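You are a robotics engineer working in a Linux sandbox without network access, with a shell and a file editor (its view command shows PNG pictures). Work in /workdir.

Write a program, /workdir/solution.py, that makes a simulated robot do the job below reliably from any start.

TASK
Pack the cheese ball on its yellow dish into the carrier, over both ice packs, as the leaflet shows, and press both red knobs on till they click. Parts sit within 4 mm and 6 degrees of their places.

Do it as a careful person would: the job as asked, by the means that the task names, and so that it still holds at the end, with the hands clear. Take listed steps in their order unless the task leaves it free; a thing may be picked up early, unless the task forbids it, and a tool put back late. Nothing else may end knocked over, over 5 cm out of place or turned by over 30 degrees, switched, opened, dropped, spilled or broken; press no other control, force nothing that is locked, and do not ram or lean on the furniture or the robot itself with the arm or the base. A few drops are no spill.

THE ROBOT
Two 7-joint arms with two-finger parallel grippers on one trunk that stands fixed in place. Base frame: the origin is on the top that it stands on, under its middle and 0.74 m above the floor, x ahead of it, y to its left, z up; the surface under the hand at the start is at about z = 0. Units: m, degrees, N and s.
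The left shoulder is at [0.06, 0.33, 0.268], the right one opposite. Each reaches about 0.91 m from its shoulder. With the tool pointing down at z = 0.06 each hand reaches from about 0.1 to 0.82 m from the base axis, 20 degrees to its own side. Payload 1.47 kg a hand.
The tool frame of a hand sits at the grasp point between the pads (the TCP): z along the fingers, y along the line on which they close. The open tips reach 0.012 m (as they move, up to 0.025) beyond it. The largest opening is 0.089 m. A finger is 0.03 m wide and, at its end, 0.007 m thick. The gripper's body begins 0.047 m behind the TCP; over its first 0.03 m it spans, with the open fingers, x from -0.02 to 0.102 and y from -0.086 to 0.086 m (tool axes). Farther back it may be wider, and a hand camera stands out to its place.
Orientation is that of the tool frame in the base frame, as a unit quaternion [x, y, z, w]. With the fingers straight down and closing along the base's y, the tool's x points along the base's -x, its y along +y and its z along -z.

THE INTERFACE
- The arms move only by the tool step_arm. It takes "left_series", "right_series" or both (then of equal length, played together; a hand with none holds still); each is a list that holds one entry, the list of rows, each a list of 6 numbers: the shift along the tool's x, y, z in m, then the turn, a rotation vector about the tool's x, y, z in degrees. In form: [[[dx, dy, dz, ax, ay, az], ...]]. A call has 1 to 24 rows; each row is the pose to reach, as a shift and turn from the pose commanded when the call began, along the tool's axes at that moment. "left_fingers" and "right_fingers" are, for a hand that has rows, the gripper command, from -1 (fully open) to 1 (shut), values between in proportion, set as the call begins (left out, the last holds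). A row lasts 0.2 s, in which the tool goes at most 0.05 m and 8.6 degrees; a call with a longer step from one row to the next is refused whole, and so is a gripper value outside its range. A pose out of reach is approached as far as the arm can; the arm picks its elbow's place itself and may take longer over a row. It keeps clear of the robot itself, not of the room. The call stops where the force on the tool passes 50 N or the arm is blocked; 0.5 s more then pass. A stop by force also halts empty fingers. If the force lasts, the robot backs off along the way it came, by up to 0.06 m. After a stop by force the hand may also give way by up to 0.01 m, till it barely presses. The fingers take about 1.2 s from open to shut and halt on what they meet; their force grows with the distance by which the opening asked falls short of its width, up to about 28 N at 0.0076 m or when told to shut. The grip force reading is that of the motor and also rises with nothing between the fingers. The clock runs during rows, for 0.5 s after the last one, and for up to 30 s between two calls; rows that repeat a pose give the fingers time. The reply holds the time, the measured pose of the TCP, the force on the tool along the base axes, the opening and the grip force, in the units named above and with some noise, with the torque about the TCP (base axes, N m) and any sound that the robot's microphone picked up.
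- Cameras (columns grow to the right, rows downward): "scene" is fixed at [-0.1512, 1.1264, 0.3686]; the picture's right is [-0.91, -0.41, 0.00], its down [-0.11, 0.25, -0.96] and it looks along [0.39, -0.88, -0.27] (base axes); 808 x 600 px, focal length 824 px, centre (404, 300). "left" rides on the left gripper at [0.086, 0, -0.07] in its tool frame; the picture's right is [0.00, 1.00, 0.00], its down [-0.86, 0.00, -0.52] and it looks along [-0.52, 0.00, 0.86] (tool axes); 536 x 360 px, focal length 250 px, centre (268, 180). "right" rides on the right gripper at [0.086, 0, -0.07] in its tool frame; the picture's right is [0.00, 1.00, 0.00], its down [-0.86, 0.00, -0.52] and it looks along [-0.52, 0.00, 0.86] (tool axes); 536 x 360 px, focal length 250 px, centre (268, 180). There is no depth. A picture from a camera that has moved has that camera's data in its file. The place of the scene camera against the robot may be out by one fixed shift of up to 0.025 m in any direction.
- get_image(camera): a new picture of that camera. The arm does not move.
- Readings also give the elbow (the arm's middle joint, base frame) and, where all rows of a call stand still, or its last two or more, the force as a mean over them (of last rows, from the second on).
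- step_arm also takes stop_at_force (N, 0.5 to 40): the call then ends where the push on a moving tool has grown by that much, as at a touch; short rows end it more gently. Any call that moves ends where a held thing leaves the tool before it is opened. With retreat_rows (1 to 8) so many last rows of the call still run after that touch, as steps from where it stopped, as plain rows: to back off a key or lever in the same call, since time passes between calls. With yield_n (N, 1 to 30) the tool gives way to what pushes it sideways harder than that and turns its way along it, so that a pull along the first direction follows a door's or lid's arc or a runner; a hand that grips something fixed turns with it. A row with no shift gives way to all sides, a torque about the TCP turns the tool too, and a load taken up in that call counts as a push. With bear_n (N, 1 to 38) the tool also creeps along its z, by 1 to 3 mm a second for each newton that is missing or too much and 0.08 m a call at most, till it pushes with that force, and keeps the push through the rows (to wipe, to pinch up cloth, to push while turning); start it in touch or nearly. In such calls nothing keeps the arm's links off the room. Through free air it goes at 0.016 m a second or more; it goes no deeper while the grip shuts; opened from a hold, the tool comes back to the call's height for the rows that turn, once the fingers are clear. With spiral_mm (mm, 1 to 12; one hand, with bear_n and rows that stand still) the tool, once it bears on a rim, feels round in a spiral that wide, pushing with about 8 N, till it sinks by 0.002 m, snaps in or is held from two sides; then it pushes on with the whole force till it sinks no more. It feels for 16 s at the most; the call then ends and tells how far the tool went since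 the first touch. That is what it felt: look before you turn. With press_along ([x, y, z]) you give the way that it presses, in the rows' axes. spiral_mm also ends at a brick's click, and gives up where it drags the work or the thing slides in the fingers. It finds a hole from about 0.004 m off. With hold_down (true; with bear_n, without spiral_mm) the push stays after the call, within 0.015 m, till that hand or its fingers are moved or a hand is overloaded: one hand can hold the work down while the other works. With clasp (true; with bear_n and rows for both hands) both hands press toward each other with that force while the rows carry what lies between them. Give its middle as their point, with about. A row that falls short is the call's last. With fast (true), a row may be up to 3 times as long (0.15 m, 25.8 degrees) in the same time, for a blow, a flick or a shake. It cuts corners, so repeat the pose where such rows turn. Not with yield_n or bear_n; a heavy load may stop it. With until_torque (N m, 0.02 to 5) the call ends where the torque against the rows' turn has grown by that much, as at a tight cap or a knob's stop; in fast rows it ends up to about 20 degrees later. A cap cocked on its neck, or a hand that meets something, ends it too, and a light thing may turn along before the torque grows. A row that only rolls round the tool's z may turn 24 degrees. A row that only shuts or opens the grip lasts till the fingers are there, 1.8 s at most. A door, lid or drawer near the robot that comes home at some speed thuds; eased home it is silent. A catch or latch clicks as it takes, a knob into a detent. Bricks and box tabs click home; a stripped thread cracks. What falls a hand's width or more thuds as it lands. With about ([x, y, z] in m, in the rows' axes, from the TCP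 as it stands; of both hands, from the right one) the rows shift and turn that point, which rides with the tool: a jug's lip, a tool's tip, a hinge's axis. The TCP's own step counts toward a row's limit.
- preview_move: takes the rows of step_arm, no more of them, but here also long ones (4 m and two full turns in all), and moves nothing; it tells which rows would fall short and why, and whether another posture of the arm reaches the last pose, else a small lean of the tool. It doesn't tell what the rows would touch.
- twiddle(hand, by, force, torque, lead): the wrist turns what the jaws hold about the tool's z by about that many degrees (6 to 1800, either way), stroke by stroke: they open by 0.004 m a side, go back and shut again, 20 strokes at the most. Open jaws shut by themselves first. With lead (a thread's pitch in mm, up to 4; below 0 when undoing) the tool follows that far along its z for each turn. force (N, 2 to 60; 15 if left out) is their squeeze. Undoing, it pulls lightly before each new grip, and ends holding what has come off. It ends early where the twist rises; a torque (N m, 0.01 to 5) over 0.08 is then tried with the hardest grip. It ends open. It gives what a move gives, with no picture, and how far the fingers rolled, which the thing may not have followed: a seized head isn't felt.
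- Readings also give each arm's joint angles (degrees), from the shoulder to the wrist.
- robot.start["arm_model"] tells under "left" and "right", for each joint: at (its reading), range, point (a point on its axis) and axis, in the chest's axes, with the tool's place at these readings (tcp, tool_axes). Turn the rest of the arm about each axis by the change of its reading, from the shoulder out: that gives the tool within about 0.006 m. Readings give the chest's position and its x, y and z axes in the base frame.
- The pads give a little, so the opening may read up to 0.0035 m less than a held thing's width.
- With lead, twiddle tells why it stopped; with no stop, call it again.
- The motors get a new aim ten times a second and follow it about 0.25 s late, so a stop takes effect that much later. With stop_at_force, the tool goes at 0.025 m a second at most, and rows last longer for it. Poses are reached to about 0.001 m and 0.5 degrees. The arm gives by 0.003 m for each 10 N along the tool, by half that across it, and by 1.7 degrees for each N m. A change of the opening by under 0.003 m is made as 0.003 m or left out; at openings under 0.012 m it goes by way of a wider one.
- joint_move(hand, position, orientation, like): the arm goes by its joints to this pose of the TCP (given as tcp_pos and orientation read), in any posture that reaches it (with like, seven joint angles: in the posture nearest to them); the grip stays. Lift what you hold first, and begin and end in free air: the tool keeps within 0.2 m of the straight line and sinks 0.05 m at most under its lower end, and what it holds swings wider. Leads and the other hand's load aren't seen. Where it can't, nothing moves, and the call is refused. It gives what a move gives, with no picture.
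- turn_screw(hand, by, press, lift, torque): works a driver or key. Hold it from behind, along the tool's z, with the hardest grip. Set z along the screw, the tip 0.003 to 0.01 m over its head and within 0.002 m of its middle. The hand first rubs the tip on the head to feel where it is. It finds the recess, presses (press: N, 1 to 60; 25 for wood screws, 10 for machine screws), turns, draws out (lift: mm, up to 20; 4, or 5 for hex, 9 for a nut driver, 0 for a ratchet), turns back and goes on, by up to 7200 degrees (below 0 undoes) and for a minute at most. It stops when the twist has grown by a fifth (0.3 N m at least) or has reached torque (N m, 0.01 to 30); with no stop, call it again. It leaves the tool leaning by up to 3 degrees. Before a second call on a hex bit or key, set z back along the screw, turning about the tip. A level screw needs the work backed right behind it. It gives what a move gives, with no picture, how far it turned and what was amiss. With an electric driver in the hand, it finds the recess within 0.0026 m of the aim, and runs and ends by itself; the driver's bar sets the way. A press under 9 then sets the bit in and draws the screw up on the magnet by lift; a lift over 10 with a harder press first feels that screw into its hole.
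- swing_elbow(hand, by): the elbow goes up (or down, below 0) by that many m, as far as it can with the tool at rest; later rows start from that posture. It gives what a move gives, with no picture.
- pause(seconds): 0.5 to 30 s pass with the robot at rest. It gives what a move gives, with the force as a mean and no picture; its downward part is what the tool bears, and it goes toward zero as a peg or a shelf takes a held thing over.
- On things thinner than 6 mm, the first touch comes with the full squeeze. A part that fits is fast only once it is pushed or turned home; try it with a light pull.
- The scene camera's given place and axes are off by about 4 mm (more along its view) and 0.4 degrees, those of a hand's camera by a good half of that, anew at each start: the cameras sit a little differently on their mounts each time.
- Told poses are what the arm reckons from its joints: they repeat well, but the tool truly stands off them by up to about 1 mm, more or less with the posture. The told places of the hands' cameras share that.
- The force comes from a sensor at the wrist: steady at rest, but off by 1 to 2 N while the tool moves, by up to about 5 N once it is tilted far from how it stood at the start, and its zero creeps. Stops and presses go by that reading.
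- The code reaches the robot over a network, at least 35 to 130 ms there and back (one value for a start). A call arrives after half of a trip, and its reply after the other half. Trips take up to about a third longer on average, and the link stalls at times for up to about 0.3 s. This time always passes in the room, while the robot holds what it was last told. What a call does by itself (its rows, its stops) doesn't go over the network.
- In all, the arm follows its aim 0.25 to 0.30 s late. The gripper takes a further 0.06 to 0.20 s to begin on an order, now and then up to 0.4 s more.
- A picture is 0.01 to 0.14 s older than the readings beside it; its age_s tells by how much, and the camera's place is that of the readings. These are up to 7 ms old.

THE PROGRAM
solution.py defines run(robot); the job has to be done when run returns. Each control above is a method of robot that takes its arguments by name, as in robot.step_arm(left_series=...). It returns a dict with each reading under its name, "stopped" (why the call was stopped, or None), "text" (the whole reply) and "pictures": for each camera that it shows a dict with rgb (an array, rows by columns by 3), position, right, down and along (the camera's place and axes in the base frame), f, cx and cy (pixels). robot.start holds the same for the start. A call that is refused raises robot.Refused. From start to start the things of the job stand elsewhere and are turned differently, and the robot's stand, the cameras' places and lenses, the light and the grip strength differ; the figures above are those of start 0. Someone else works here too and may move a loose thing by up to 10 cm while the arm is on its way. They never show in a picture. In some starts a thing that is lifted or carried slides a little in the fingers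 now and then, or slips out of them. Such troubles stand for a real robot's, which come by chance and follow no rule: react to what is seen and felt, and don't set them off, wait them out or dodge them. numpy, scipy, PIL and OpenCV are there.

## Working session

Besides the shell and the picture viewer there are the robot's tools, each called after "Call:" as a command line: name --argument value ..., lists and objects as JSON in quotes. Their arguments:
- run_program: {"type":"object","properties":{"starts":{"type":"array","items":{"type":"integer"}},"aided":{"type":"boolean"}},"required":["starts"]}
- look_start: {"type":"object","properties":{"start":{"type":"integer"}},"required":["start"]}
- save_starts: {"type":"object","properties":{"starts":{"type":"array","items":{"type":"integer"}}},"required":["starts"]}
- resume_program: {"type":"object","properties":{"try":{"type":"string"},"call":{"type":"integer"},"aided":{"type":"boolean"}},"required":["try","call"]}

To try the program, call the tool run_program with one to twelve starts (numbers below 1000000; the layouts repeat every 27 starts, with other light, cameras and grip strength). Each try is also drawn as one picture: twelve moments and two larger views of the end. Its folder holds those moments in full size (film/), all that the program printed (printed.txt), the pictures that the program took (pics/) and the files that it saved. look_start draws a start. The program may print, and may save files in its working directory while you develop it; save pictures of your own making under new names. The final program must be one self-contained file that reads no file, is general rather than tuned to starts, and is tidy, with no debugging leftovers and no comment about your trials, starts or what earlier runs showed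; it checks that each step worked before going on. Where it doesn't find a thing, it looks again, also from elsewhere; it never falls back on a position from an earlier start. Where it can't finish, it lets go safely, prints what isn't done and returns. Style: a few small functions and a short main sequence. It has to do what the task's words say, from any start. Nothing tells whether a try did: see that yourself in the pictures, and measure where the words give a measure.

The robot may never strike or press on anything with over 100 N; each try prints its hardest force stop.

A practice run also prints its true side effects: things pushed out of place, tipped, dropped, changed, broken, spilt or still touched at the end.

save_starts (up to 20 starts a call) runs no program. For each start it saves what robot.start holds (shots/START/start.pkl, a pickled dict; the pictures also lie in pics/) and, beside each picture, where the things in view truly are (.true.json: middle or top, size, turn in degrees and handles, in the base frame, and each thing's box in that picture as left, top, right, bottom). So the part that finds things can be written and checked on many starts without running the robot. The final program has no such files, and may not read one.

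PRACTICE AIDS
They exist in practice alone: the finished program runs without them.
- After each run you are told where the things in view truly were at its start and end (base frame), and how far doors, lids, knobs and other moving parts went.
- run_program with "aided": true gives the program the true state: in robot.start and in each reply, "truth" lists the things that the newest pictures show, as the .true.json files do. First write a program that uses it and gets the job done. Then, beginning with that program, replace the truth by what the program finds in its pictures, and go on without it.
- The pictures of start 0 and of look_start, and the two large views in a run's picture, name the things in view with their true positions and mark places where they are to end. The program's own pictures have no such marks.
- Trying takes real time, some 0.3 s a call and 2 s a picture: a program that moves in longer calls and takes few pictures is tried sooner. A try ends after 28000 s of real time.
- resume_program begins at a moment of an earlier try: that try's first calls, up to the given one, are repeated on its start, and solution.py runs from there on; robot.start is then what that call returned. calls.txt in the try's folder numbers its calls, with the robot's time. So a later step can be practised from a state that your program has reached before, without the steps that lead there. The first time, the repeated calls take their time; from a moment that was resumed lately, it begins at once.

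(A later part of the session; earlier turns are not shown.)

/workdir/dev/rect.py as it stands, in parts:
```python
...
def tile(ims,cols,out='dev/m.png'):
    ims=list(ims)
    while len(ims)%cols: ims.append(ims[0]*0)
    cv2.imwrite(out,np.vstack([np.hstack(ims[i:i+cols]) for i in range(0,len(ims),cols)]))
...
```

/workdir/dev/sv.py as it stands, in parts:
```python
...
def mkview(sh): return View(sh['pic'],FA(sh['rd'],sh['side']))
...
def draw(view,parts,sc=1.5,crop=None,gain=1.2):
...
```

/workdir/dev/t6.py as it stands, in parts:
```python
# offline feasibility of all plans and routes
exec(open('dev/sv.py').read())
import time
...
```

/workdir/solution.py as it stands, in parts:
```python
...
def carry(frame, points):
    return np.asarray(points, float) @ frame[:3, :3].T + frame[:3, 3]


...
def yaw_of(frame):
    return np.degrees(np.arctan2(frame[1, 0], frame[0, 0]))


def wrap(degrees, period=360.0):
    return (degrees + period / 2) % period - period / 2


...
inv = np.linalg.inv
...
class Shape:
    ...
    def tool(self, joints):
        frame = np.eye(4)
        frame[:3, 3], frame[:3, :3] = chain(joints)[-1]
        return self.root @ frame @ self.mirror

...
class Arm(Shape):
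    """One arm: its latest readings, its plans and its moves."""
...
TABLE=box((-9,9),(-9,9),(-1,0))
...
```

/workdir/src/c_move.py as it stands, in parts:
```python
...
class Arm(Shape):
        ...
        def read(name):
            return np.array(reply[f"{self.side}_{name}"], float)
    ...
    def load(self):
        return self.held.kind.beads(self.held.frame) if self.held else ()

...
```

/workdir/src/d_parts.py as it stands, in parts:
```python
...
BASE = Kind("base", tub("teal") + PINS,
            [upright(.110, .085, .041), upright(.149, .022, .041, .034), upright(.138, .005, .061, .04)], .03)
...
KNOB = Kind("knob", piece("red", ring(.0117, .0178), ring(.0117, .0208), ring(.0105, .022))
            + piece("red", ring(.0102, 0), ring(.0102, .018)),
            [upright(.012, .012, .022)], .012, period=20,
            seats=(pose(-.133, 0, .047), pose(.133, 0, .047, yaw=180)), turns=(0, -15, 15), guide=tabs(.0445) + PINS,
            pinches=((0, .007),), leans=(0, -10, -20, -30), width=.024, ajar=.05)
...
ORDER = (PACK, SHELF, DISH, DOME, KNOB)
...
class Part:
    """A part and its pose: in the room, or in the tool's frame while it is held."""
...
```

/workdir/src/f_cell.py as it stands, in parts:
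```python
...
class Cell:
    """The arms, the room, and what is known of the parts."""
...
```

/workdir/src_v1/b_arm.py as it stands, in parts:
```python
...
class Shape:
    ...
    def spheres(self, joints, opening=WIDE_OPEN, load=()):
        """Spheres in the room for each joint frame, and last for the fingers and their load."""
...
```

```bash
cd /workdir; cp dev/hook.py dev/hook0.py; cat > dev/hook.py <<'E'

# ---- dev hooks
import pickle as _pk, traceback as _tb
_LOG=open('log.txt','w')
def log(*a):
    print(*a,file=_LOG); _LOG.flush()
np.set_printoptions(precision=4,suppress=True,linewidth=200)
_KN={'carrier base':'base','ice pack':'ice pack','carrier shelf':'shelf','cheese ball dish':'dish','carrier dome':'dome','locking knob':'knob','leaflet':'leaflet'}
_MID={'base':.0305,'ice pack':.011,'shelf':.018,'dish':.047,'dome':.068,'knob':.011}
class Spy:
    def __init__(s,robot): s._r=robot; s.start=robot.start; s.Refused=robot.Refused; s.n=0; s.shots=[]; s.fits=[]; s.last=robot.start; s.truth=None
    def __getattr__(s,name):
        f=getattr(s._r,name)
        def g(**k):
            s.n+=1
            try: r=f(**k)
            except s.Refused as e:
                log(s.n,name,'REFUSED',e,{a:b for a,b in k.items() if 'series' not in a}); raise
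            side=k.get('hand') or k.get('camera') or ('left' if 'left_series' in k else 'right')
            if name=='get_image':
                log(s.n,name,side,'shot',len(s.shots)); s.truth=r.get('truth')
                s.shots.append(dict(n=s.n,side=side,pic=dict(r['pictures'][side]),truth=r.get('truth'),rd={a:b for a,b in s.last.items() if a not in('pictures','text','truth','arm_model')}))
                return r
            s.last=r
            extra=[l[:110] for l in r['text'].split('\n') if not l.startswith(('left_','right_','clock','chest','left joints','right joints','head pan','truth'))]
            dq=np.abs(np.array(k['like'])-r[side+'_joint angles']).max().round(1) if 'like' in k else ''
            if 'like' in k and dq>15: log('!! POSTURE',dq)
            log(s.n,f"{r['clock']:.1f}",name[:4],side[0],r[side+'_tcp_pos'],*(('q',np.round(r[side+'_joint angles']).astype(int).tolist(),dq) if 'like' in k else ()),'F',r[side+'_wrist_force'],*(('M',r[side+'_wrist_torque'],'w',r[side+'_gripper_width'],r[side+'_finger_force']) if 'like' not in k else ()),{a:(round(b,3) if isinstance(b,float) else b) for a,b in k.items() if a not in('left_series','right_series','hand','position','orientation','like','press_along')} or '',extra or '')
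            return r
        return g
    def dump(s):
        for sh in s.shots: sh['pic']['rgb']=cv2.imencode('.png',sh['pic']['rgb'])[1]
        _pk.dump((s.shots,s.fits),open('shots.pkl','wb'))
_SPY=None
def _err(part,tool):
    fr=tool@part.frame if part.held else part.frame
    T=[t for t in _SPY.truth or () if _KN.get(t['name'])==part.kind.name]
    if not T: return ''
    c=carry(fr,(0,0,_MID[part.kind.name])); t=min(T,key=lambda t:np.linalg.norm(c-t['centre']))
    return f"err {np.round(1000*(c-t['centre']),1)} yaw {wrap(yaw_of(fr)-t['yaw'],180) if part.kind is not KNOB else 0:.1f} tilt {np.degrees(np.arccos(min(fr[2,2],1))):.1f}/{t.get('tilt')}"
_look=Arm.look
def _look2(self):
    v=_look(self); v.shot=len(_SPY.shots)-1; return v
Arm.look=_look2
_fit,_follow=fit,follow
def follow(views,spreads,screens=()):
    global fit
    def f2(views,spreads,screens=(),*a,**k):
        b={p:p.frame for p in spreads}; sh=_fit(views,spreads,screens,*a,**k)
        _SPY.fits.append(dict(shots=[v.shot for v in views],parts=[(p.kind.name,b[p],p.frame,p.held) for p in spreads]))
        for p in spreads:
            d=inv(b[p])@p.frame
            log(f"  FIT{len(_SPY.fits)-1} {p.kind.name}{' held' if p.held else ''} share {sh[p]:.2f} moved {np.round(1000*d[:3,3],1)} {np.round(Rotation.from_matrix(d[:3,:3]).as_rotvec(degrees=True),1)}",_err(p,views[-1].tool))
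        return sh
    fit=f2
    try: return _follow(views,spreads,screens)
    finally: fit=_fit
_lower=lower
def lower(arm,frame,*a,**k):
    r=_lower(arm,frame,*a,**k); log(f'  LOWER {arm.held.kind.name} above {1000*r:.1f}'); return r
_plan=plan
def plan(cell,*a,**k):
    log('  SURVEY',[(p.kind.name,*np.round(p.frame[:2,3],3).tolist(),round(yaw_of(p.frame))) for p in [cell.base]+cell.loose],np.round(cell.edges,3) if len(cell.todo)==7 else '')
    t=_plan(cell,*a,**k); log('=====',t.part.kind.name,t.arm.side,'cost',round(t.cost,2),'lean',np.degrees(np.arcsin(t.hold[2,0])).round(),'TO TABLE' if t.goal.seat is None else ''); return t
_print=print
def print(*a,**k):
    _print(*a,**k)
    if not k: _print('!!',*a,file=_LOG)
_run=run
def run(robot):
    global _SPY
    _SPY=Spy(robot)
    try: _run(_SPY)
    except Exception: log('!!',_tb.format_exc()); raise
    finally: _SPY.dump()
E
cat > dev/mk.sh <<'E'
#!/bin/bash
# mk.sh [dev]
cd /workdir; if [ "$1" = dev ]; then cat src/[a-g]_*.py dev/hook.py > solution.py; else cat src/[a-g]_*.py > solution.py; fi; python -m py_compile solution.py && wc -l solution.py
E
bash dev/mk.sh dev
```

```text
1177 solution.py
```

Call:
run_program --starts '[0,1]' --aided true

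```text
start 0: the program ran to its end; ended at 389 s after 266 calls; force stops 0; side effects: none; picture: runs/010_start0/film.png
truly, at the start (base frame, m): carrier base middle [0.339, 0.118, 0.031], turned 162.0 degrees; ice pack middle [0.206, 0.345, 0.011], turned -179.0 degrees; ice pack middle [0.132, 0.533, 0.011], turned 29.0 degrees; carrier shelf middle [0.495, -0.294, 0.018], turned 129.0 degrees; cheese ball dish middle [0.263, -0.138, 0.047], turned -107.0 degrees; carrier dome middle [0.48, 0.496, 0.068], turned -70.0 degrees; locking knob middle [0.43, -0.063, 0.011], turned -111.0 degrees; leaflet middle [0.646, 0.099, 0.133], turned -90.0 degrees
truly, at the end (base frame, m): carrier base middle [0.338, 0.115, 0.031], turned 161.0 degrees; ice pack middle [0.385, 0.279, 0.011], turned 137.0 degrees; ice pack middle [0.132, 0.533, 0.011], turned 29.0 degrees; carrier shelf middle [0.495, -0.294, 0.018], turned 129.0 degrees; cheese ball dish middle [0.263, -0.138, 0.047], turned -107.0 degrees; carrier dome middle [0.48, 0.496, 0.068], turned -70.0 degrees; locking knob middle [0.43, -0.063, 0.011], turned -111.0 degrees; locking knob middle [0.19, -0.357, 0.011], turned 46.0 degrees
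Trying again: the ice pack is not where it was.
Trying again: the right arm was stopped: stopped (right hand): the arm was blocked (forearm on something outside); the commanded pose is now the measured one.
Trying again: the right arm was stopped: stopped (right hand): the arm was blocked (forearm on something outside); the commanded pose is now the measured one.
Trying again: the right arm was stopped: stopped (right hand): the arm was blocked (forearm on something outside); the commanded pose is now the measured one.
Trying again: the right arm was stopped: stopped (right hand): the arm was blocked; the commanded pose is now the measured one.
Trying again: the ice pack is not where it was.
Trying again: the ice pack is not where it was.
Trying again: the ice pack is not where it was.
Giving up: the ice pack could not be packed. Not packed: ice pack, ice pack, shelf, dish, dome, knob, knob.

start 1: the program ran to its end; ended at 597 s after 418 calls; force stops 0; side effects: none; picture: runs/010_start1/film.png
truly, at the start (base frame, m): carrier base middle [0.402, 0.068, 0.031], turned -98.0 degrees; ice pack middle [0.204, 0.16, 0.011], turned -36.0 degrees; ice pack middle [0.203, 0.453, 0.011], turned 155.0 degrees; carrier shelf middle [0.502, -0.28, 0.018], turned -33.0 degrees; cheese ball dish middle [0.127, -0.176, 0.047], turned -175.0 degrees; carrier dome middle [0.392, 0.472, 0.068], turned -93.0 degrees; locking knob middle [0.251, -0.044, 0.011], turned 121.0 degrees; locking knob middle [0.325, -0.173, 0.011], turned -174.0 degrees; leaflet middle [0.63, 0.126, 0.133], turned -87.0 degrees
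truly, at the end (base frame, m): carrier base middle [0.404, 0.069, 0.031], turned -97.0 degrees; ice pack middle [0.444, 0.065, 0.016], turned 82.0 degrees; ice pack middle [0.366, 0.074, 0.016], turned -98.0 degrees; carrier shelf middle [0.404, 0.066, 0.054], turned -98.0 degrees; cheese ball dish middle [0.482, -0.22, 0.047], turned -45.0 degrees; carrier dome middle [0.392, 0.472, 0.068], turned -93.0 degrees; locking knob middle [0.251, -0.044, 0.011], turned 121.0 degrees; locking knob middle [0.325, -0.173, 0.011], turned -174.0 degrees
Trying again: the shelf sits 4 mm and 0 degrees off its place.
Trying again: the dish does not go home.
Trying again: the dish does not go home.
Trying again: the dish does not go home.
Trying again: the dish does not go home.
Trying again: the dish does not go home.
Trying again: the dish does not go home.
Giving up: the dish could not be packed. Not packed: dish, dome, knob, knob.
```

```bash
cd /workdir; ls runs/010_start0; grep -v "get_image" runs/010_start0/log.txt | cut -c1-260 | head -70
```

```text
calls.txt
film
film.png
log.txt
pics
printed.txt
shots.pkl
solution.py
1 1.8 join l [0.4658, 0.4301, 0.3915] q [-15, -11, -4, 102, 8, 89, 97] 0.5 F [0.0, 0.0, -0.1]  
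2 3.5 join l [0.4756, 0.3823, 0.4757] q [26, -2, -35, 76, 4, 108, 49] 6.6 F [-0.1, -0.1, -0.3]  
3 5.2 join l [0.4172, 0.2852, 0.5848] q [78, 6, -74, 50, -2, 128, 2] 5.6 F [-0.4, -0.2, 0.1]  
4 7.4 join r [0.4705, -0.1798, 0.4455] q [48, -1, -28, 81, 0, 103, -70] 10.5 F [-0.7, -0.3, -0.2]  
5 9.5 join r [0.417, -0.2856, 0.5855] q [77, 7, -74, 50, -2, 128, 2] 5.9 F [0.0, -0.3, 0.0]  
6 10.9 join l [0.5041, 0.2795, 0.6314] q [77, 6, -72, 50, -4, 106, 2] 7.5 F [-0.2, 0.1, -0.3]  
8 12.3 join l [0.4171, 0.2852, 0.5846] q [76, 5, -71, 50, -4, 128, 3] 9.1 F [-0.1, -0.2, -0.4]  
10 13.6 join r [0.504, -0.279, 0.6312] q [76, 6, -72, 50, -3, 106, 2] 7.8 F [0.2, -0.4, -0.3]  
12 14.8 join r [0.4178, -0.2842, 0.5855] q [80, 7, -77, 50, -2, 128, 1] 3.0 F [-0.8, 0.9, -0.1]  
  SURVEY [('base', 0.339, 0.119, 162), ('ice pack', 0.206, 0.345, 1), ('ice pack', 0.129, 0.529, 28), ('shelf', 0.495, -0.294, 129), ('dish', 0.264, -0.138, 74), ('dome', 0.478, 0.494, 110), ('knob', 0.431, -0.063, 0), ('knob', 0.189, -0.356, 0)] [ 0.736 -0.49
===== ice pack right cost 0.69 lean -0.0 
14 21.6 step r [0.4178, -0.2855, 0.5843] F [-0.3, -0.3, 0.1] M [0.06, -0.04, 0.02] w 0.0749 0.1 {'right_fingers': -0.685} 
15 22.6 join r [0.4063, -0.288, 0.5844] q [91, -2, -73, 54, -12, 128, 10] 12.2 F [-0.5, -0.5, -0.3]  
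16 24.7 join r [0.3954, 0.0994, 0.442] q [73, 25, -14, 52, -23, 107, 50] 0.7 F [-0.1, -0.1, -0.2]  
17 26.6 join r [0.202, 0.3267, 0.2098] q [57, 52, 45, 52, -35, 86, 90] 0.5 F [-0.3, -0.6, 0.0]  
18 27.6 join r [0.2053, 0.3445, 0.0907] q [59, 60, 38, 57, -34, 73, 91] 1.3 F [0.2, -0.3, -0.7]  
  FIT0 ice pack share 0.97 moved [-0.9 -0.5 -0. ] [-0.  -0.  -0.2] err [ 1.  0. -0.] yaw 0.0 tilt 0.0/0
20 29.3 step r [0.2071, 0.3449, 0.0609] F [-0.5, -0.6, 0.0] M [0.09, -0.07, 0.01] w 0.0749 0.0  
  FIT1 ice pack share 0.48 moved [-0.  0. -0.] [ 0. -0.  0.] err [-88.  -7.  -0.] yaw 0.0 tilt 0.0/0
22 31.8 step r [0.2074, 0.3454, 0.0314] F [-0.2, -0.6, 0.1] M [0.09, -0.03, 0.01] w 0.0749 0.0 {'stop_at_force': 8} 
23 33.9 step r [0.2078, 0.3454, 0.0324] F [-0.3, -0.1, 2.2] M [-0.03, -0.09, 0.02] w 0.0526 27.5 {'right_fingers': 1.0} 
24 36.7 step r [0.2195, 0.3478, 0.0916] F [-0.1, -0.3, -2.0] M [0.05, 0.13, 0.0] w 0.0526 27.4  
25 37.7 join r [0.2144, 0.3243, 0.2095] q [59, 50, 38, 53, -28, 84, 87] 4.1 F [-0.6, -0.1, -1.1]  
26 40.3 join r [0.2746, 0.2585, 0.2117] q [53, 35, 25, 74, -16, 75, -6] 0.2 F [-0.6, -0.3, -1.9]  
27 42.9 join r [0.351, 0.1569, 0.2101] q [46, 20, 16, 95, -6, 66, -99] 3.0 F [-0.2, -0.6, -1.9]  
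28 43.9 join r [0.3512, 0.1571, 0.0961] q [50, 27, 10, 103, -6, 50, -99] 1.9 F [-0.4, -0.2, -2.1]  
  FIT2 ice pack held share 0.24 moved [ 1.7 -0.  -1.1] [-0.  -1.8  0.1] err [ 86.5 -24.4   0.9] yaw -1.7 tilt 1.8/0
  FIT2 base share 0.99 moved [ 1.  -0.7  0. ] [ 0. -0. -0.] err [-1.   1.8 -0.5] yaw 0.3 tilt 0.0/0
!! Trying again: the ice pack is not where it was.
30 45.2 join l [0.406, 0.2877, 0.5843] q [83, -2, -66, 54, -12, 128, 10] 12.1 F [-0.2, -0.5, -0.2]  
31 46.2 join l [0.4174, 0.2851, 0.5848] q [76, 6, -72, 50, -3, 128, 2] 8.3 F [-0.3, -0.1, -0.4]  
32 47.3 join r [0.3512, 0.157, 0.2094] q [49, 20, 12, 95, -4, 66, -100] 4.0 F [0.2, -0.3, -2.1]  
33 49.8 join r [0.495, -0.0539, 0.4095] q [61, 14, -30, 72, -3, 97, -49] 4.3 F [0.0, -0.1, -1.8]  
34 51.6 join r [0.4167, -0.2843, 0.5836] q [78, 6, -75, 50, -2, 128, 2] 5.1 F [-0.3, -0.1, -1.8]  
35 52.8 join l [0.5033, 0.278, 0.6315] q [76, 8, -75, 49, 0, 107, 0] 4.8 F [-0.5, -0.2, -0.1]  
37 54.1 join l [0.4179, 0.2862, 0.5853] q [77, 6, -74, 50, -2, 128, 2] 6.2 F [-0.2, -0.3, -0.3]  
39 56.1 join r [0.5038, -0.2797, 0.6313] q [77, 6, -73, 50, -4, 106, 2] 6.8 F [-0.4, 0.2, -1.8]  
41 57.4 join r [0.4176, -0.2852, 0.5853] q [77, 5, -71, 50, -4, 128, 3] 8.7 F [-0.4, -0.4, -2.2]  
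43 60.8 join l [0.4047, 0.2891, 0.5852] q [87, -2, -69, 54, -13, 128, 10] 5.3 F [-0.1, -0.3, -0.3]  
44 62.7 join l [0.4082, 0.2296, 0.504] q [53, -12, -30, 81, -4, 112, 64] 3.6 F [-0.2, -0.1, -0.5]  
45 64.5 join l [0.3498, 0.15, 0.4202] q [24, -24, 6, 108, 2, 95, 120] 2.0 F [-0.6, -0.1, -0.2]  
47 66.6 join l [0.4316, 0.2441, 0.488] q [49, -8, -35, 79, 2, 112, 59] 3.3 F [-0.5, -0.2, -0.4]  
48 68.5 join l [0.4174, 0.2851, 0.5849] q [79, 7, -76, 50, -2, 128, 1] 4.0 F [-0.3, -0.2, -0.3]  
49 69.6 join r [0.406, -0.2872, 0.5853] q [84, -2, -68, 53, -12, 128, 9] 7.2 F [0.1, -0.7, -1.8]  
50 72.0 join r [0.3383, -0.1988, 0.5367] q [44, -11, -14, 74, -3, 125, 96] 1.8 F [-0.1, -0.7, -1.6]  
51 73.5 join r [0.3506, -0.1494, 0.4205] q [10, -25, 16, 108, 7, 96, 114] 1.0 F [-0.2, -0.6, -1.9]  
53 75.6 join r [0.2377, -0.0695, 0.5] q [29, -23, 17, 92, 7, 110, 111] 2.2 F [-0.3, -0.1, -2.0]  
54 78.2 join r [0.388, -0.1909, 0.5325] q [50, -7, -28, 71, 4, 119, 55] 4.2 F [-0.3, -0.8, -1.7]  
55 80.1 join r [0.4169, -0.2855, 0.5847] q [79, 7, -77, 50, -2, 128, 1] 3.0 F [0.0, -0.4, -1.9]  
56 83.7 join l [0.4052, 0.2869, 0.5844] q [89, -2, -72, 53, -12, 129, 9] 5.7 F [-0.1, -0.3, -0.1]  
57 85.5 join l [0.3861, 0.4191, 0.4911] q [35, -19, -38, 85, -8, 114, 16] 2.9 F [-0.1, 0.0, 0.0]  
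58 87.2 join l [0.2998, 0.4503, 0.4197] q [-13, -37, -8, 117, -5, 100, 25] 0.5 F [-0.1, -0.2, -0.3]  
60 89.0 join l [0.3957, 0.4358, 0.4808] q [31, -14, -42, 83, -2, 114, 12] 2.4 F [-0.2, 0.1, -0.5]  
61 90.7 join l [0.4177, 0.2855, 0.5855] q [76, 6, -72, 50, -3, 128, 2] 8.4 F [-0.5, -0.1, -0.2]  
62 92.6 join r [0.4056, -0.2879, 0.5847] q [90, -1, -74, 53, -11, 129, 9] 7.6 F [-0.1, -0.9, -1.5]  
63 94.2 join r [0.3871, -0.363, 0.5461] q [54, -11, -45, 68, -12, 126, 23] 2.5 F [-0.2, -0.7, -1.8]  ['the right forearm leant on something, up to 20 N', 'stops so far: 1', 'stopped (right hand): the arm was blocked (forearm on something outside); the commande
!! Trying again: the right arm was stopped: stopped (right hand): the arm was blocked (forearm on something outside); the commanded pose is now the measured one.
64 95.2 join l [0.4048, 0.2883, 0.5849] q [84, -3, -66, 54, -13, 128, 10] 2.9 F [0.0, 0.1, -0.3]  ['the right forearm leant on something, up to 52 N', 'hardest press of base, trunk or arm so far: 51 N', 'stops so far: 1']
65 96.2 join l [0.4168, 0.2858, 0.5851] q [77, 6, -73, 50, -3, 128, 2] 7.4 F [-0.3, -0.1, -0.3]  ['the right forearm leant on something, up to 46 N', 'hardest press of base, trunk or arm so far: 51 N', 'stops so far: 1']
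66 97.8 join r [0.4171, -0.285, 0.5851] q [79, 7, -77, 50, -1, 128, 1] 3.1 F [-0.3, -0.5, -1.8]  ['the right forearm leant on something, up to 48 N', 'hardest press of base, trunk or arm so far: 51 N', 'stops so far: 1']
67 99.0 join l [0.5039, 0.279, 0.6315] q [75, 6, -71, 50, -4, 106, 2] 9.2 F [-0.4, -0.5, 0.3]  ['hardest press of base, trunk or arm so far: 51 N', 'stops so far: 1']
69 100.3 join l [0.418, 0.2862, 0.585] q [79, 6, -75, 51, -3, 128, 2] 5.2 F [-0.4, -0.3, -0.7]  ['hardest press of base, trunk or arm so far: 51 N', 'stops so far: 1']
71 101.7 join r [0.504, -0.2788, 0.6317] q [78, 7, -75, 50, -2, 106, 1] 4.8 F [-0.2, -0.5, -1.7]  ['hardest press of base, trunk or arm so far: 51 N', 'stops so far: 1']
73 103.0 join r [0.4174, -0.2853, 0.5847] q [76, 7, -73, 50, -1, 128, 1] 6.6 F [-0.2, -0.7, -1.8]  ['hardest press of base, trunk or arm so far: 51 N', 'stops so far: 1']
75 106.3 join l [0.406, 0.288, 0.5844] q [88, -3, -70, 54, -13, 128, 10] 0.6 F [-0.3, 0.0, -0.2]  ['hardest press of base, trunk or arm so far: 51 N', 'stops so far: 1']
76 108.1 join l [0.4086, 0.2282, 0.5035] q [54, -13, -30, 81, -5, 112, 64] 3.5 F [-0.1, 0.1, -0.3]  ['hardest press of base, trunk or arm so far: 51 N', 'stops so far: 1']
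77 110.0 join l [0.35, 0.1497, 0.4196] q [24, -24, 6, 108, 2, 95, 119] 1.9 F [-0.2, 0.0, -0.3]  ['hardest press of base, trunk or arm so far: 51 N', 'stops so far: 1']
79 112.0 join l [0.4318, 0.2431, 0.4872] q [48, -7, -34, 79, 2, 112, 59] 4.4 F [-0.1, 0.0, -0.3]  ['hardest press of base, trunk or arm so far: 51 N', 'stops so far: 1']
80 113.9 join l [0.4173, 0.2859, 0.5848] q [77, 7, -75, 50, -1, 128, 1] 4.6 F [-0.1, 0.4, -0.7]  ['hardest press of base, trunk or arm so far: 51 N', 'stops so far: 1']
81 115.0 join r [0.4052, -0.2878, 0.5852] q [86, -1, -70, 53, -11, 128, 9] 4.8 F [0.0, -0.8, -1.7]  ['hardest press of base, trunk or arm so far: 51 N', 'stops so far: 1']
```

```bash
cd /workdir; grep -E "FIT|LOWER|=====|!!" runs/010_start1/log.txt | cut -c1-170 | head -60
```

```text
===== ice pack right cost 0.53 lean -0.0 
  FIT0 ice pack share 1.00 moved [4.3 3.3 0. ] [-0.  -0.   0.4] err [-1.1  0.9  0. ] yaw 0.1 tilt 0.0/0
  FIT1 ice pack share 0.99 moved [ 0.3 -0.5  0. ] [-0. -0. -0.] err [-1.1  0.2  0.1] yaw 0.0 tilt 0.0/0
  FIT2 ice pack held share 0.89 moved [ 1.7  0.1 -1.6] [ 0.  -0.4  0.1] err [ 0.2 -0.2 -0.5] yaw -0.3 tilt 0.6/0
  FIT2 base share 0.99 moved [-0.5 -4.2  0.1] [ 0. -0. -0.] err [ 0.2  0.2 -0.4] yaw 0.4 tilt 0.0/0
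  FIT3 ice pack held share 0.88 moved [0.7 0.1 0.7] [0.  0.1 0.1] err [-0.7  0.3 -0.2] yaw 0.3 tilt 0.3/1
  FIT3 base share 0.97 moved [2.  0.5 0. ] [ 0. -0. -0.] err [-0.   2.3 -0.4] yaw 0.4 tilt 0.0/0
  LOWER ice pack above -0.7
  FIT4 ice pack share 0.99 moved [-0.3 -0.9  0.1] [ 0.  -0.   0.3] err [-2.6 -0.5  0.2] yaw 0.7 tilt 0.0/0
  FIT4 base share 1.00 moved [-0.2 -0.7 -0. ] [-0.  -0.   0.3] err [-2.3  1.  -0.4] yaw 0.7 tilt 0.0/0
===== ice pack left cost 2.01 lean 10.0 
  FIT5 ice pack share 1.00 moved [10.5 -1.3  0. ] [-0.  -0.  -0.2] err [-0.4 -1.3  0. ] yaw 0.2 tilt 0.0/0
  FIT6 ice pack share 1.00 moved [0.4 0.4 0. ] [-0. -0.  0.] err [ 0.2 -1.1  0.1] yaw 0.3 tilt 0.0/0
  FIT7 ice pack held share 0.93 moved [ 0.1  0.  -0.7] [ 0.  -0.3 -0. ] err [-0.4 -0.5 -0.9] yaw -0.3 tilt 0.4/0
  FIT7 base share 0.99 moved [ 0.7 -4.   0.1] [-0. -0.  0.] err [ 0.4  0.3 -0.4] yaw 0.5 tilt 0.0/0
  FIT8 ice pack held share 0.99 moved [-0.1 -0.   0.1] [0.  0.1 0.1] err [ 0.1 -0.6 -0.7] yaw -0.4 tilt 0.5/1
  FIT8 base share 0.99 moved [-0.4  0.1  0.1] [ 0. -0.  0.] err [ 0.2 -0.1 -0.4] yaw 0.5 tilt 0.0/0
  LOWER ice pack above -0.2
  FIT9 ice pack share 0.98 moved [-0.1 -0.6 -0. ] [ 0.   0.  -0.2] err [ 0.1 -0.1  0.1] yaw 0.3 tilt 0.0/0
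  FIT9 base share 1.00 moved [0.2 0.4 0.1] [-0. -0.  0.] err [ 0.9  0.2 -0.3] yaw -0.5 tilt 0.0/0
===== shelf left cost 0.09 lean -0.0 
  FIT10 shelf share 1.00 moved [2.5 0.8 0.1] [-0.  -0.   0.1] err [-1.  -0.4  0.1] yaw -0.3 tilt 0.0/0
  FIT11 shelf share 1.00 moved [-0.1  0.3  0.1] [-0.  0.  0.] err [-1.  -0.1  0.1] yaw -0.3 tilt 0.0/0
  FIT12 shelf held share 0.71 moved [-1.6  0.   0.1] [-0.1 -0.   0.1] err [ 0.   2.3 -0.2] yaw -0.2 tilt 0.0/0
  FIT12 base share 0.99 moved [-0.4 -3.2  0.1] [ 0. -0. -0.] err [-0.4 -0.4 -0.4] yaw -0.4 tilt 0.0/0
  FIT13 shelf held share 0.70 moved [-0.4 -0.  -0.1] [-0.  0.  0.] err [0.9 2.9 0.3] yaw 0.4 tilt 0.3/0
  FIT13 base share 0.98 moved [ 0.2 -0.4  0.1] [0. 0. 0.] err [-0.  -0.2 -0.4] yaw -0.4 tilt 0.0/0
  LOWER shelf above 0.6
  FIT14 shelf share 0.68 moved [ 3.7 -0.   0. ] [0.  0.  0.1] err [-0.6 -0.9 -5.8] yaw -0.3 tilt 0.0/3
  FIT14 base share 0.97 moved [0.  0.9 0. ] [ 0.  0. -0.] err [-0.9 -0.1 -0.3] yaw -0.4 tilt 0.0/0
!! Trying again: the shelf sits 4 mm and 0 degrees off its place.
===== shelf left cost 0.05 lean -0.0 
  FIT15 shelf share 0.73 moved [-0.4 -0.   0.1] [0. 0. 0.] err [-0.5 -0.5 -5.8] yaw -0.2 tilt 0.0/3
  FIT16 shelf share 0.76 moved [-0.4 -0.1  0.1] [0. 0. 0.] err [-0.5 -0.1 -5.7] yaw -0.2 tilt 0.0/3
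  FIT17 shelf held share 0.72 moved [-1.1  0.1  5. ] [-0.1 -2.6  0.1] err [-0.1  2.4 -1.5] yaw 0.4 tilt 2.6/3
  FIT17 base share 0.99 moved [-1.  -2.5  0. ] [ 0. -0. -0.] err [-0.5 -0.8 -0.4] yaw -0.5 tilt 0.0/0
  FIT18 shelf held share 0.69 moved [-0.4  0.   1.3] [-0.  -0.7  0. ] err [0.1 2.8 0.4] yaw -0.1 tilt 0.7/1
  FIT18 base share 0.99 moved [ 0.6 -0.3  0.1] [0.  0.  0.1] err [-0.1 -0.2 -0.4] yaw -0.4 tilt 0.0/0
  LOWER shelf above 1.0
  FIT19 shelf share 0.69 moved [ 3.4 -1.1  0. ] [ 0.   0.  -0.1] err [-0.6 -0.4 -5.9] yaw 0.5 tilt 0.0/3
  FIT19 base share 0.98 moved [0.  1.1 0. ] [ 0.  0. -0.] err [-1.2 -0.  -0.4] yaw -0.4 tilt 0.0/0
===== dish left cost 0.59 lean -10.0 
  FIT20 dish share 0.93 moved [-4.5 -0.6  0. ] [-0.   0.   0.1] err [-0.2  0.2  0. ] yaw 0.8 tilt 0.0/0
  FIT21 dish share 0.95 moved [-0.3 -0.2  0. ] [-0.   0.  -0.1] err [0.1 0.4 0.1] yaw 0.7 tilt 0.0/0
  FIT22 dish held share 0.90 moved [-0.8 -0.  -0.3] [ 0. -0. -0.] err [ 0.2 -1.6 -0.5] yaw -0.5 tilt 0.4/1
  FIT22 base share 0.70 moved [-1.  -3.5  0.1] [-0.  0. -0.] err [ 0.4 -0.9 -0.4] yaw -0.4 tilt 0.0/0
  FIT23 dish held share 0.90 moved [ 0.  -0.   0.5] [ 0.  -0.5 -0. ] err [-0.8 -1.9 -0.4] yaw -0.4 tilt 1.0/0
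  FIT23 base share 0.76 moved [-0.4  0.1  0.1] [-0.  0.  0.] err [ 0.3 -1.2 -0.3] yaw -0.4 tilt 0.0/0
  LOWER dish above 8.3
  FIT24 dish held share 0.90 moved [ 0.1 -0.  -0.6] [ 0.   0.3 -0. ] err [ 0.1 -2.2 -0.6] yaw -0.5 tilt 0.6/1
  FIT24 base share 0.81 moved [-0.1 -0.2  0.1] [-0.  0.  0.] err [ 0.4 -1.4 -0.3] yaw -0.4 tilt 0.0/0
  FIT25 dish held share 0.93 moved [ 0.2 -0.   0.7] [ 0.  -0.5 -0. ] err [-0.7 -2.3 -0.2] yaw -0.4 tilt 0.5/0
  FIT25 base share 0.81 moved [0.4 0.2 0.1] [-0.  0.  0.] err [ 0.2 -1.  -0.2] yaw -0.4 tilt 0.0/0
  LOWER dish above 8.3
  FIT26 dish held share 0.93 moved [-0.2 -0.  -0.6] [ 0.   0.4 -0. ] err [-0.4 -1.9 -0. ] yaw -0.5 tilt 0.3/1
  FIT26 base share 0.66 moved [-0.2 -0.1  0.1] [-0.  0. -0.] err [ 0.3 -1.2 -0.2] yaw -0.4 tilt 0.0/0
  FIT27 dish held share 0.92 moved [-0.  -0.   0.4] [ 0.  -0.4 -0. ] err [ 0.1 -2.4  0.6] yaw -0.6 tilt 0.6/0
  FIT27 base share 0.76 moved [ 0.  -0.   0.1] [-0.  0. -0.] err [ 0.3 -1.1 -0.1] yaw -0.4 tilt 0.0/0
  LOWER dish above 7.7
!! Trying again: the dish does not go home.
```

```bash
cd /workdir; cat > dev/rv.py <<'E'
exec(open('dev/sv.py').read())
KN={k.name:k for k in ORDER+(BASE,)}
class Run:
    def __init__(s,name):
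        s.shots,s.fits=pickle.load(open(f'runs/{name}/shots.pkl','rb')); s.name=name
    def view(s,i):
        sh=dict(s.shots[i]); sh['pic']=dict(sh['pic'],rgb=cv2.imdecode(sh['pic']['rgb'],1)); return mkview(sh)
    def fit(s,i,after=True):
        f=s.fits[i]; P=[Part(KN[n],(b if after else a).copy(),h) for n,a,b,h in f['parts']]
        if len(P)>1: P[1].kind=replace(BASE,pieces=P[0].kind.guide)
        return [s.view(j) for j in f['shots']],P
E
cat > dev/t7.py <<'E'
exec(open('dev/rv.py').read())
R=Run('010_start1'); ims=[]
for i in (12,13,14):
    V,P=R.fit(i); ims.append(draw(V[-1],P,1.5,gain=1))
R=Run('010_start0'); V,P=R.fit(1); ims.append(draw(V[-1],P,1.5,gain=1))
tile(ims,2)
st=pickle.load(open('shots/0/start.pkl','rb'))
class FR: start=st
c=Cell(FR); a=c.arms[1]
for q in ([54,-11,-45,68,-12,126,23],[90,-1,-74,53,-11,129,9],[-13, -37, -8, 117, -5, 100, 25]):
    g=a.spheres(np.array(q,float)); print(q,[np.round(x[(x[:,1]-x[:,3]).argmin()],3).tolist() for x in g[1:6]])
E
python dev/t7.py; grep -n "forearm\|blocked" runs/010_start0/log.txt | grep -v "!!" | cut -c1-200 | head -12
```

```text
[54, -11, -45, 68, -12, 126, 23] [[0.047, -0.348, 0.386, 0.048], [0.092, -0.446, 0.552, 0.046], [0.092, -0.446, 0.552, 0.042], [0.282, -0.422, 0.767, 0.035], [0.341, -0.396, 0.8, 0.041]]
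[90, -1, -74, 53, -11, 129, 9] [[0.06, -0.332, 0.388, 0.048], [0.133, -0.397, 0.56, 0.046], [0.133, -0.397, 0.56, 0.042], [0.284, -0.336, 0.796, 0.035], [0.335, -0.302, 0.836, 0.041]]
[-13, -37, -8, 117, -5, 100, 25] [[-0.01, -0.314, 0.364, 0.048], [-0.099, -0.382, 0.527, 0.046], [-0.037, -0.401, 0.617, 0.042], [0.209, -0.481, 0.667, 0.035], [0.215, -0.463, 0.667, 0.041]]
70:63 94.2 join r [0.3871, -0.363, 0.5461] q [54, -11, -45, 68, -12, 126, 23] 2.5 F [-0.2, -0.7, -1.8]  ['the right forearm leant on something, up to 20 N', 'stops so far: 1', 'stopped (right hand): t
72:64 95.2 join l [0.4048, 0.2883, 0.5849] q [84, -3, -66, 54, -13, 128, 10] 2.9 F [0.0, 0.1, -0.3]  ['the right forearm leant on something, up to 52 N', 'hardest press of base, trunk or arm so far: 5
73:65 96.2 join l [0.4168, 0.2858, 0.5851] q [77, 6, -73, 50, -3, 128, 2] 7.4 F [-0.3, -0.1, -0.3]  ['the right forearm leant on something, up to 46 N', 'hardest press of base, trunk or arm so far: 51
74:66 97.8 join r [0.4171, -0.285, 0.5851] q [79, 7, -77, 50, -1, 128, 1] 3.1 F [-0.3, -0.5, -1.8]  ['the right forearm leant on something, up to 48 N', 'hardest press of base, trunk or arm so far: 51
103:95 138.7 join r [0.3868, -0.3637, 0.5436] q [52, -12, -43, 69, -12, 126, 24] 4.5 F [-0.4, -0.5, -2.0]  ['the right forearm leant on something, up to 27 N', 'hardest press of base, trunk or arm so 
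105:96 139.5 join r [0.3859, -0.3637, 0.5426] q [52, -11, -43, 69, -12, 126, 24] 26.7 F [-0.4, -0.5, -2.0]  ['the right forearm leant on something, up to 52 N', 'hardest press of base, trunk or arm so
138:128 183.7 join r [0.3858, -0.3619, 0.5466] q [52, -12, -42, 69, -12, 126, 23] 1.8 F [-0.3, -0.8, -1.5]  ['the right forearm leant on something, up to 20 N', 'hardest press of base, trunk or arm so
140:129 184.6 join l [0.4042, 0.2888, 0.5853] q [88, -3, -70, 54, -13, 128, 10] 4.2 F [-0.2, 0.3, -0.5]  ['the right forearm leant on something, up to 41 N', 'hardest press of base, trunk or arm so fa
141:130 185.6 join l [0.4173, 0.2863, 0.5848] q [78, 7, -76, 50, -1, 128, 1] 4.1 F [-0.3, 0.1, -0.4]  ['the right forearm leant on something, up to 35 N', 'hardest press of base, trunk or arm so far: 
142:131 187.3 join r [0.4177, -0.2852, 0.5845] q [77, 7, -75, 50, -2, 128, 1] 5.4 F [-0.4, -0.8, -1.8]  ['the right forearm leant on something, up to 36 N', 'hardest press of base, trunk or arm so far
171:160 228.8 join r [0.3862, -0.3593, 0.5481] q [56, -11, -45, 68, -13, 126, 23] 2.4 F [-0.2, -0.9, -1.9]  ['the right forearm leant on something, up to 13 N', 'hardest press of base, trunk or arm so
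173:161 229.8 join l [0.4042, 0.2888, 0.5853] q [86, -3, -68, 54, -13, 128, 10] 4.0 F [-0.3, -0.2, -0.6]  ['the right forearm leant on something, up to 27 N', 'hardest press of base, trunk or arm so f
```

View /workdir/dev/m.png

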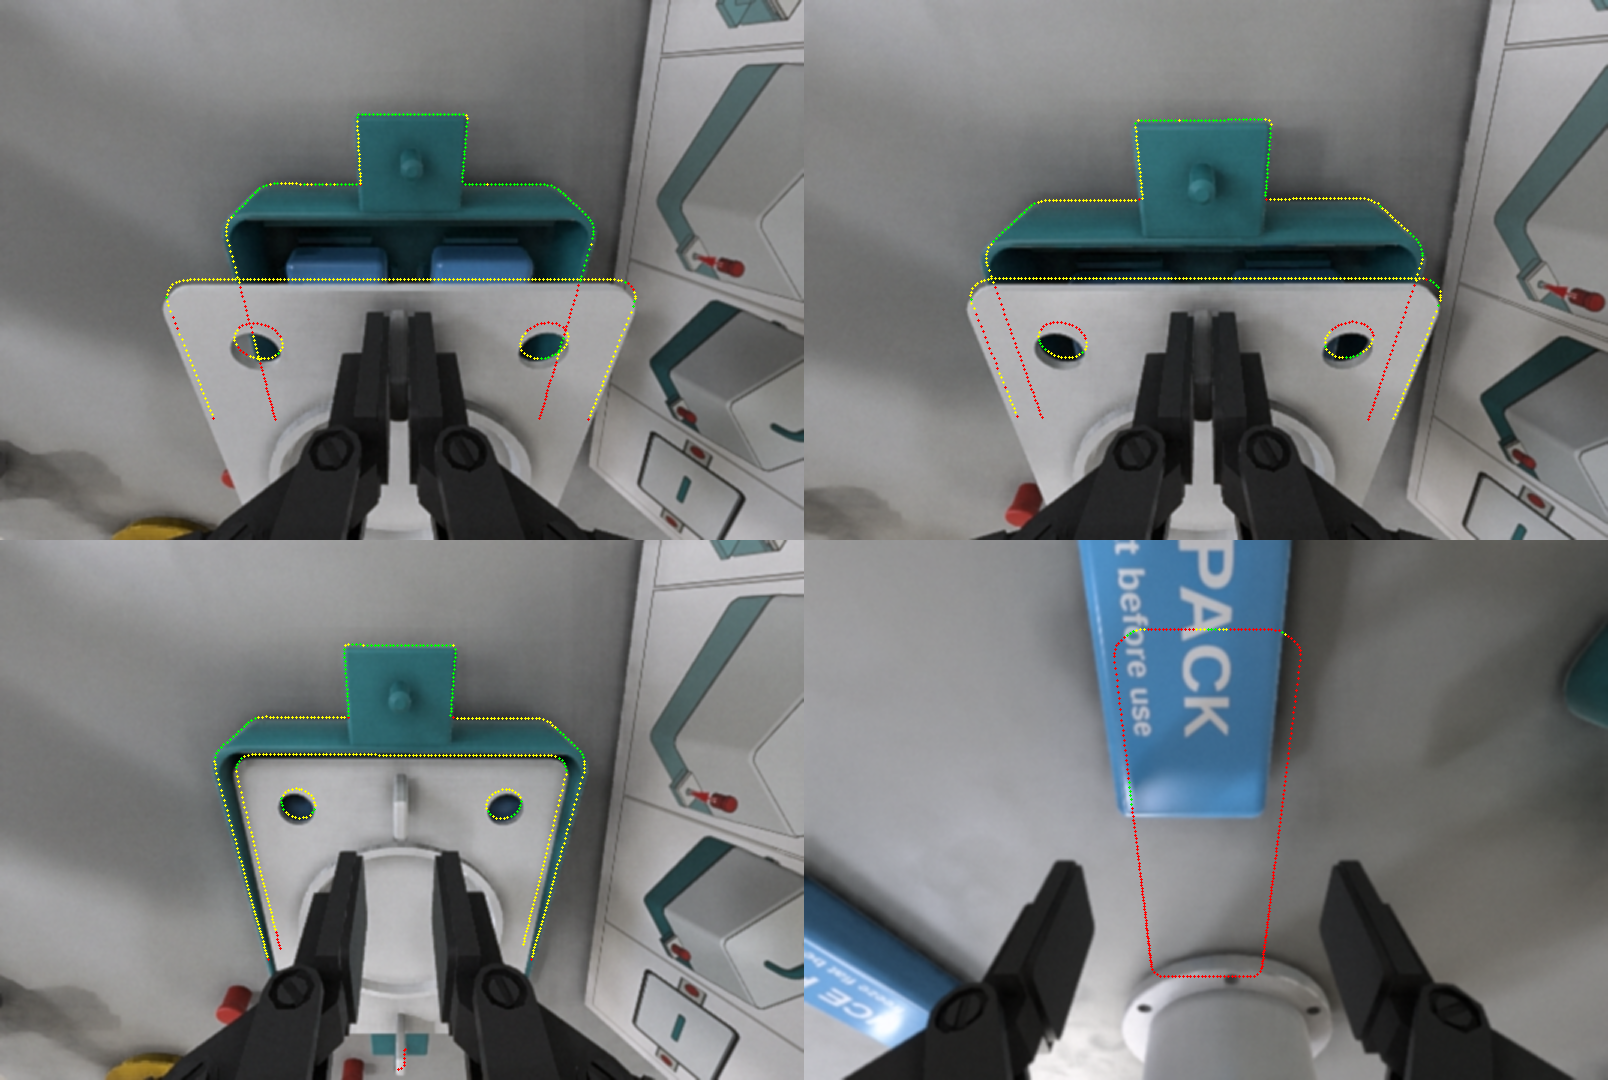

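```bash
cd /workdir; head -3 runs/010_start0/calls.txt | cut -c1-400; cat > dev/t7.py <<'E'
exec(open('dev/rv.py').read())
R=Run('010_start1'); ims=[]
for i in (12,13,14,22):
    V,P=R.fit(i); v=V[-1]; im=np.clip(v.rgb[...,::-1]*1.1,0,255).astype(np.uint8)
    ims.append(cv2.resize(im[120:260,280:440],None,fx=3,fy=3,interpolation=cv2.INTER_CUBIC))
tile(ims,4)
E
python dev/t7.py
```

```text
1 1.8 s joint_move
2 3.5 s joint_move
3 5.2 s joint_move
```

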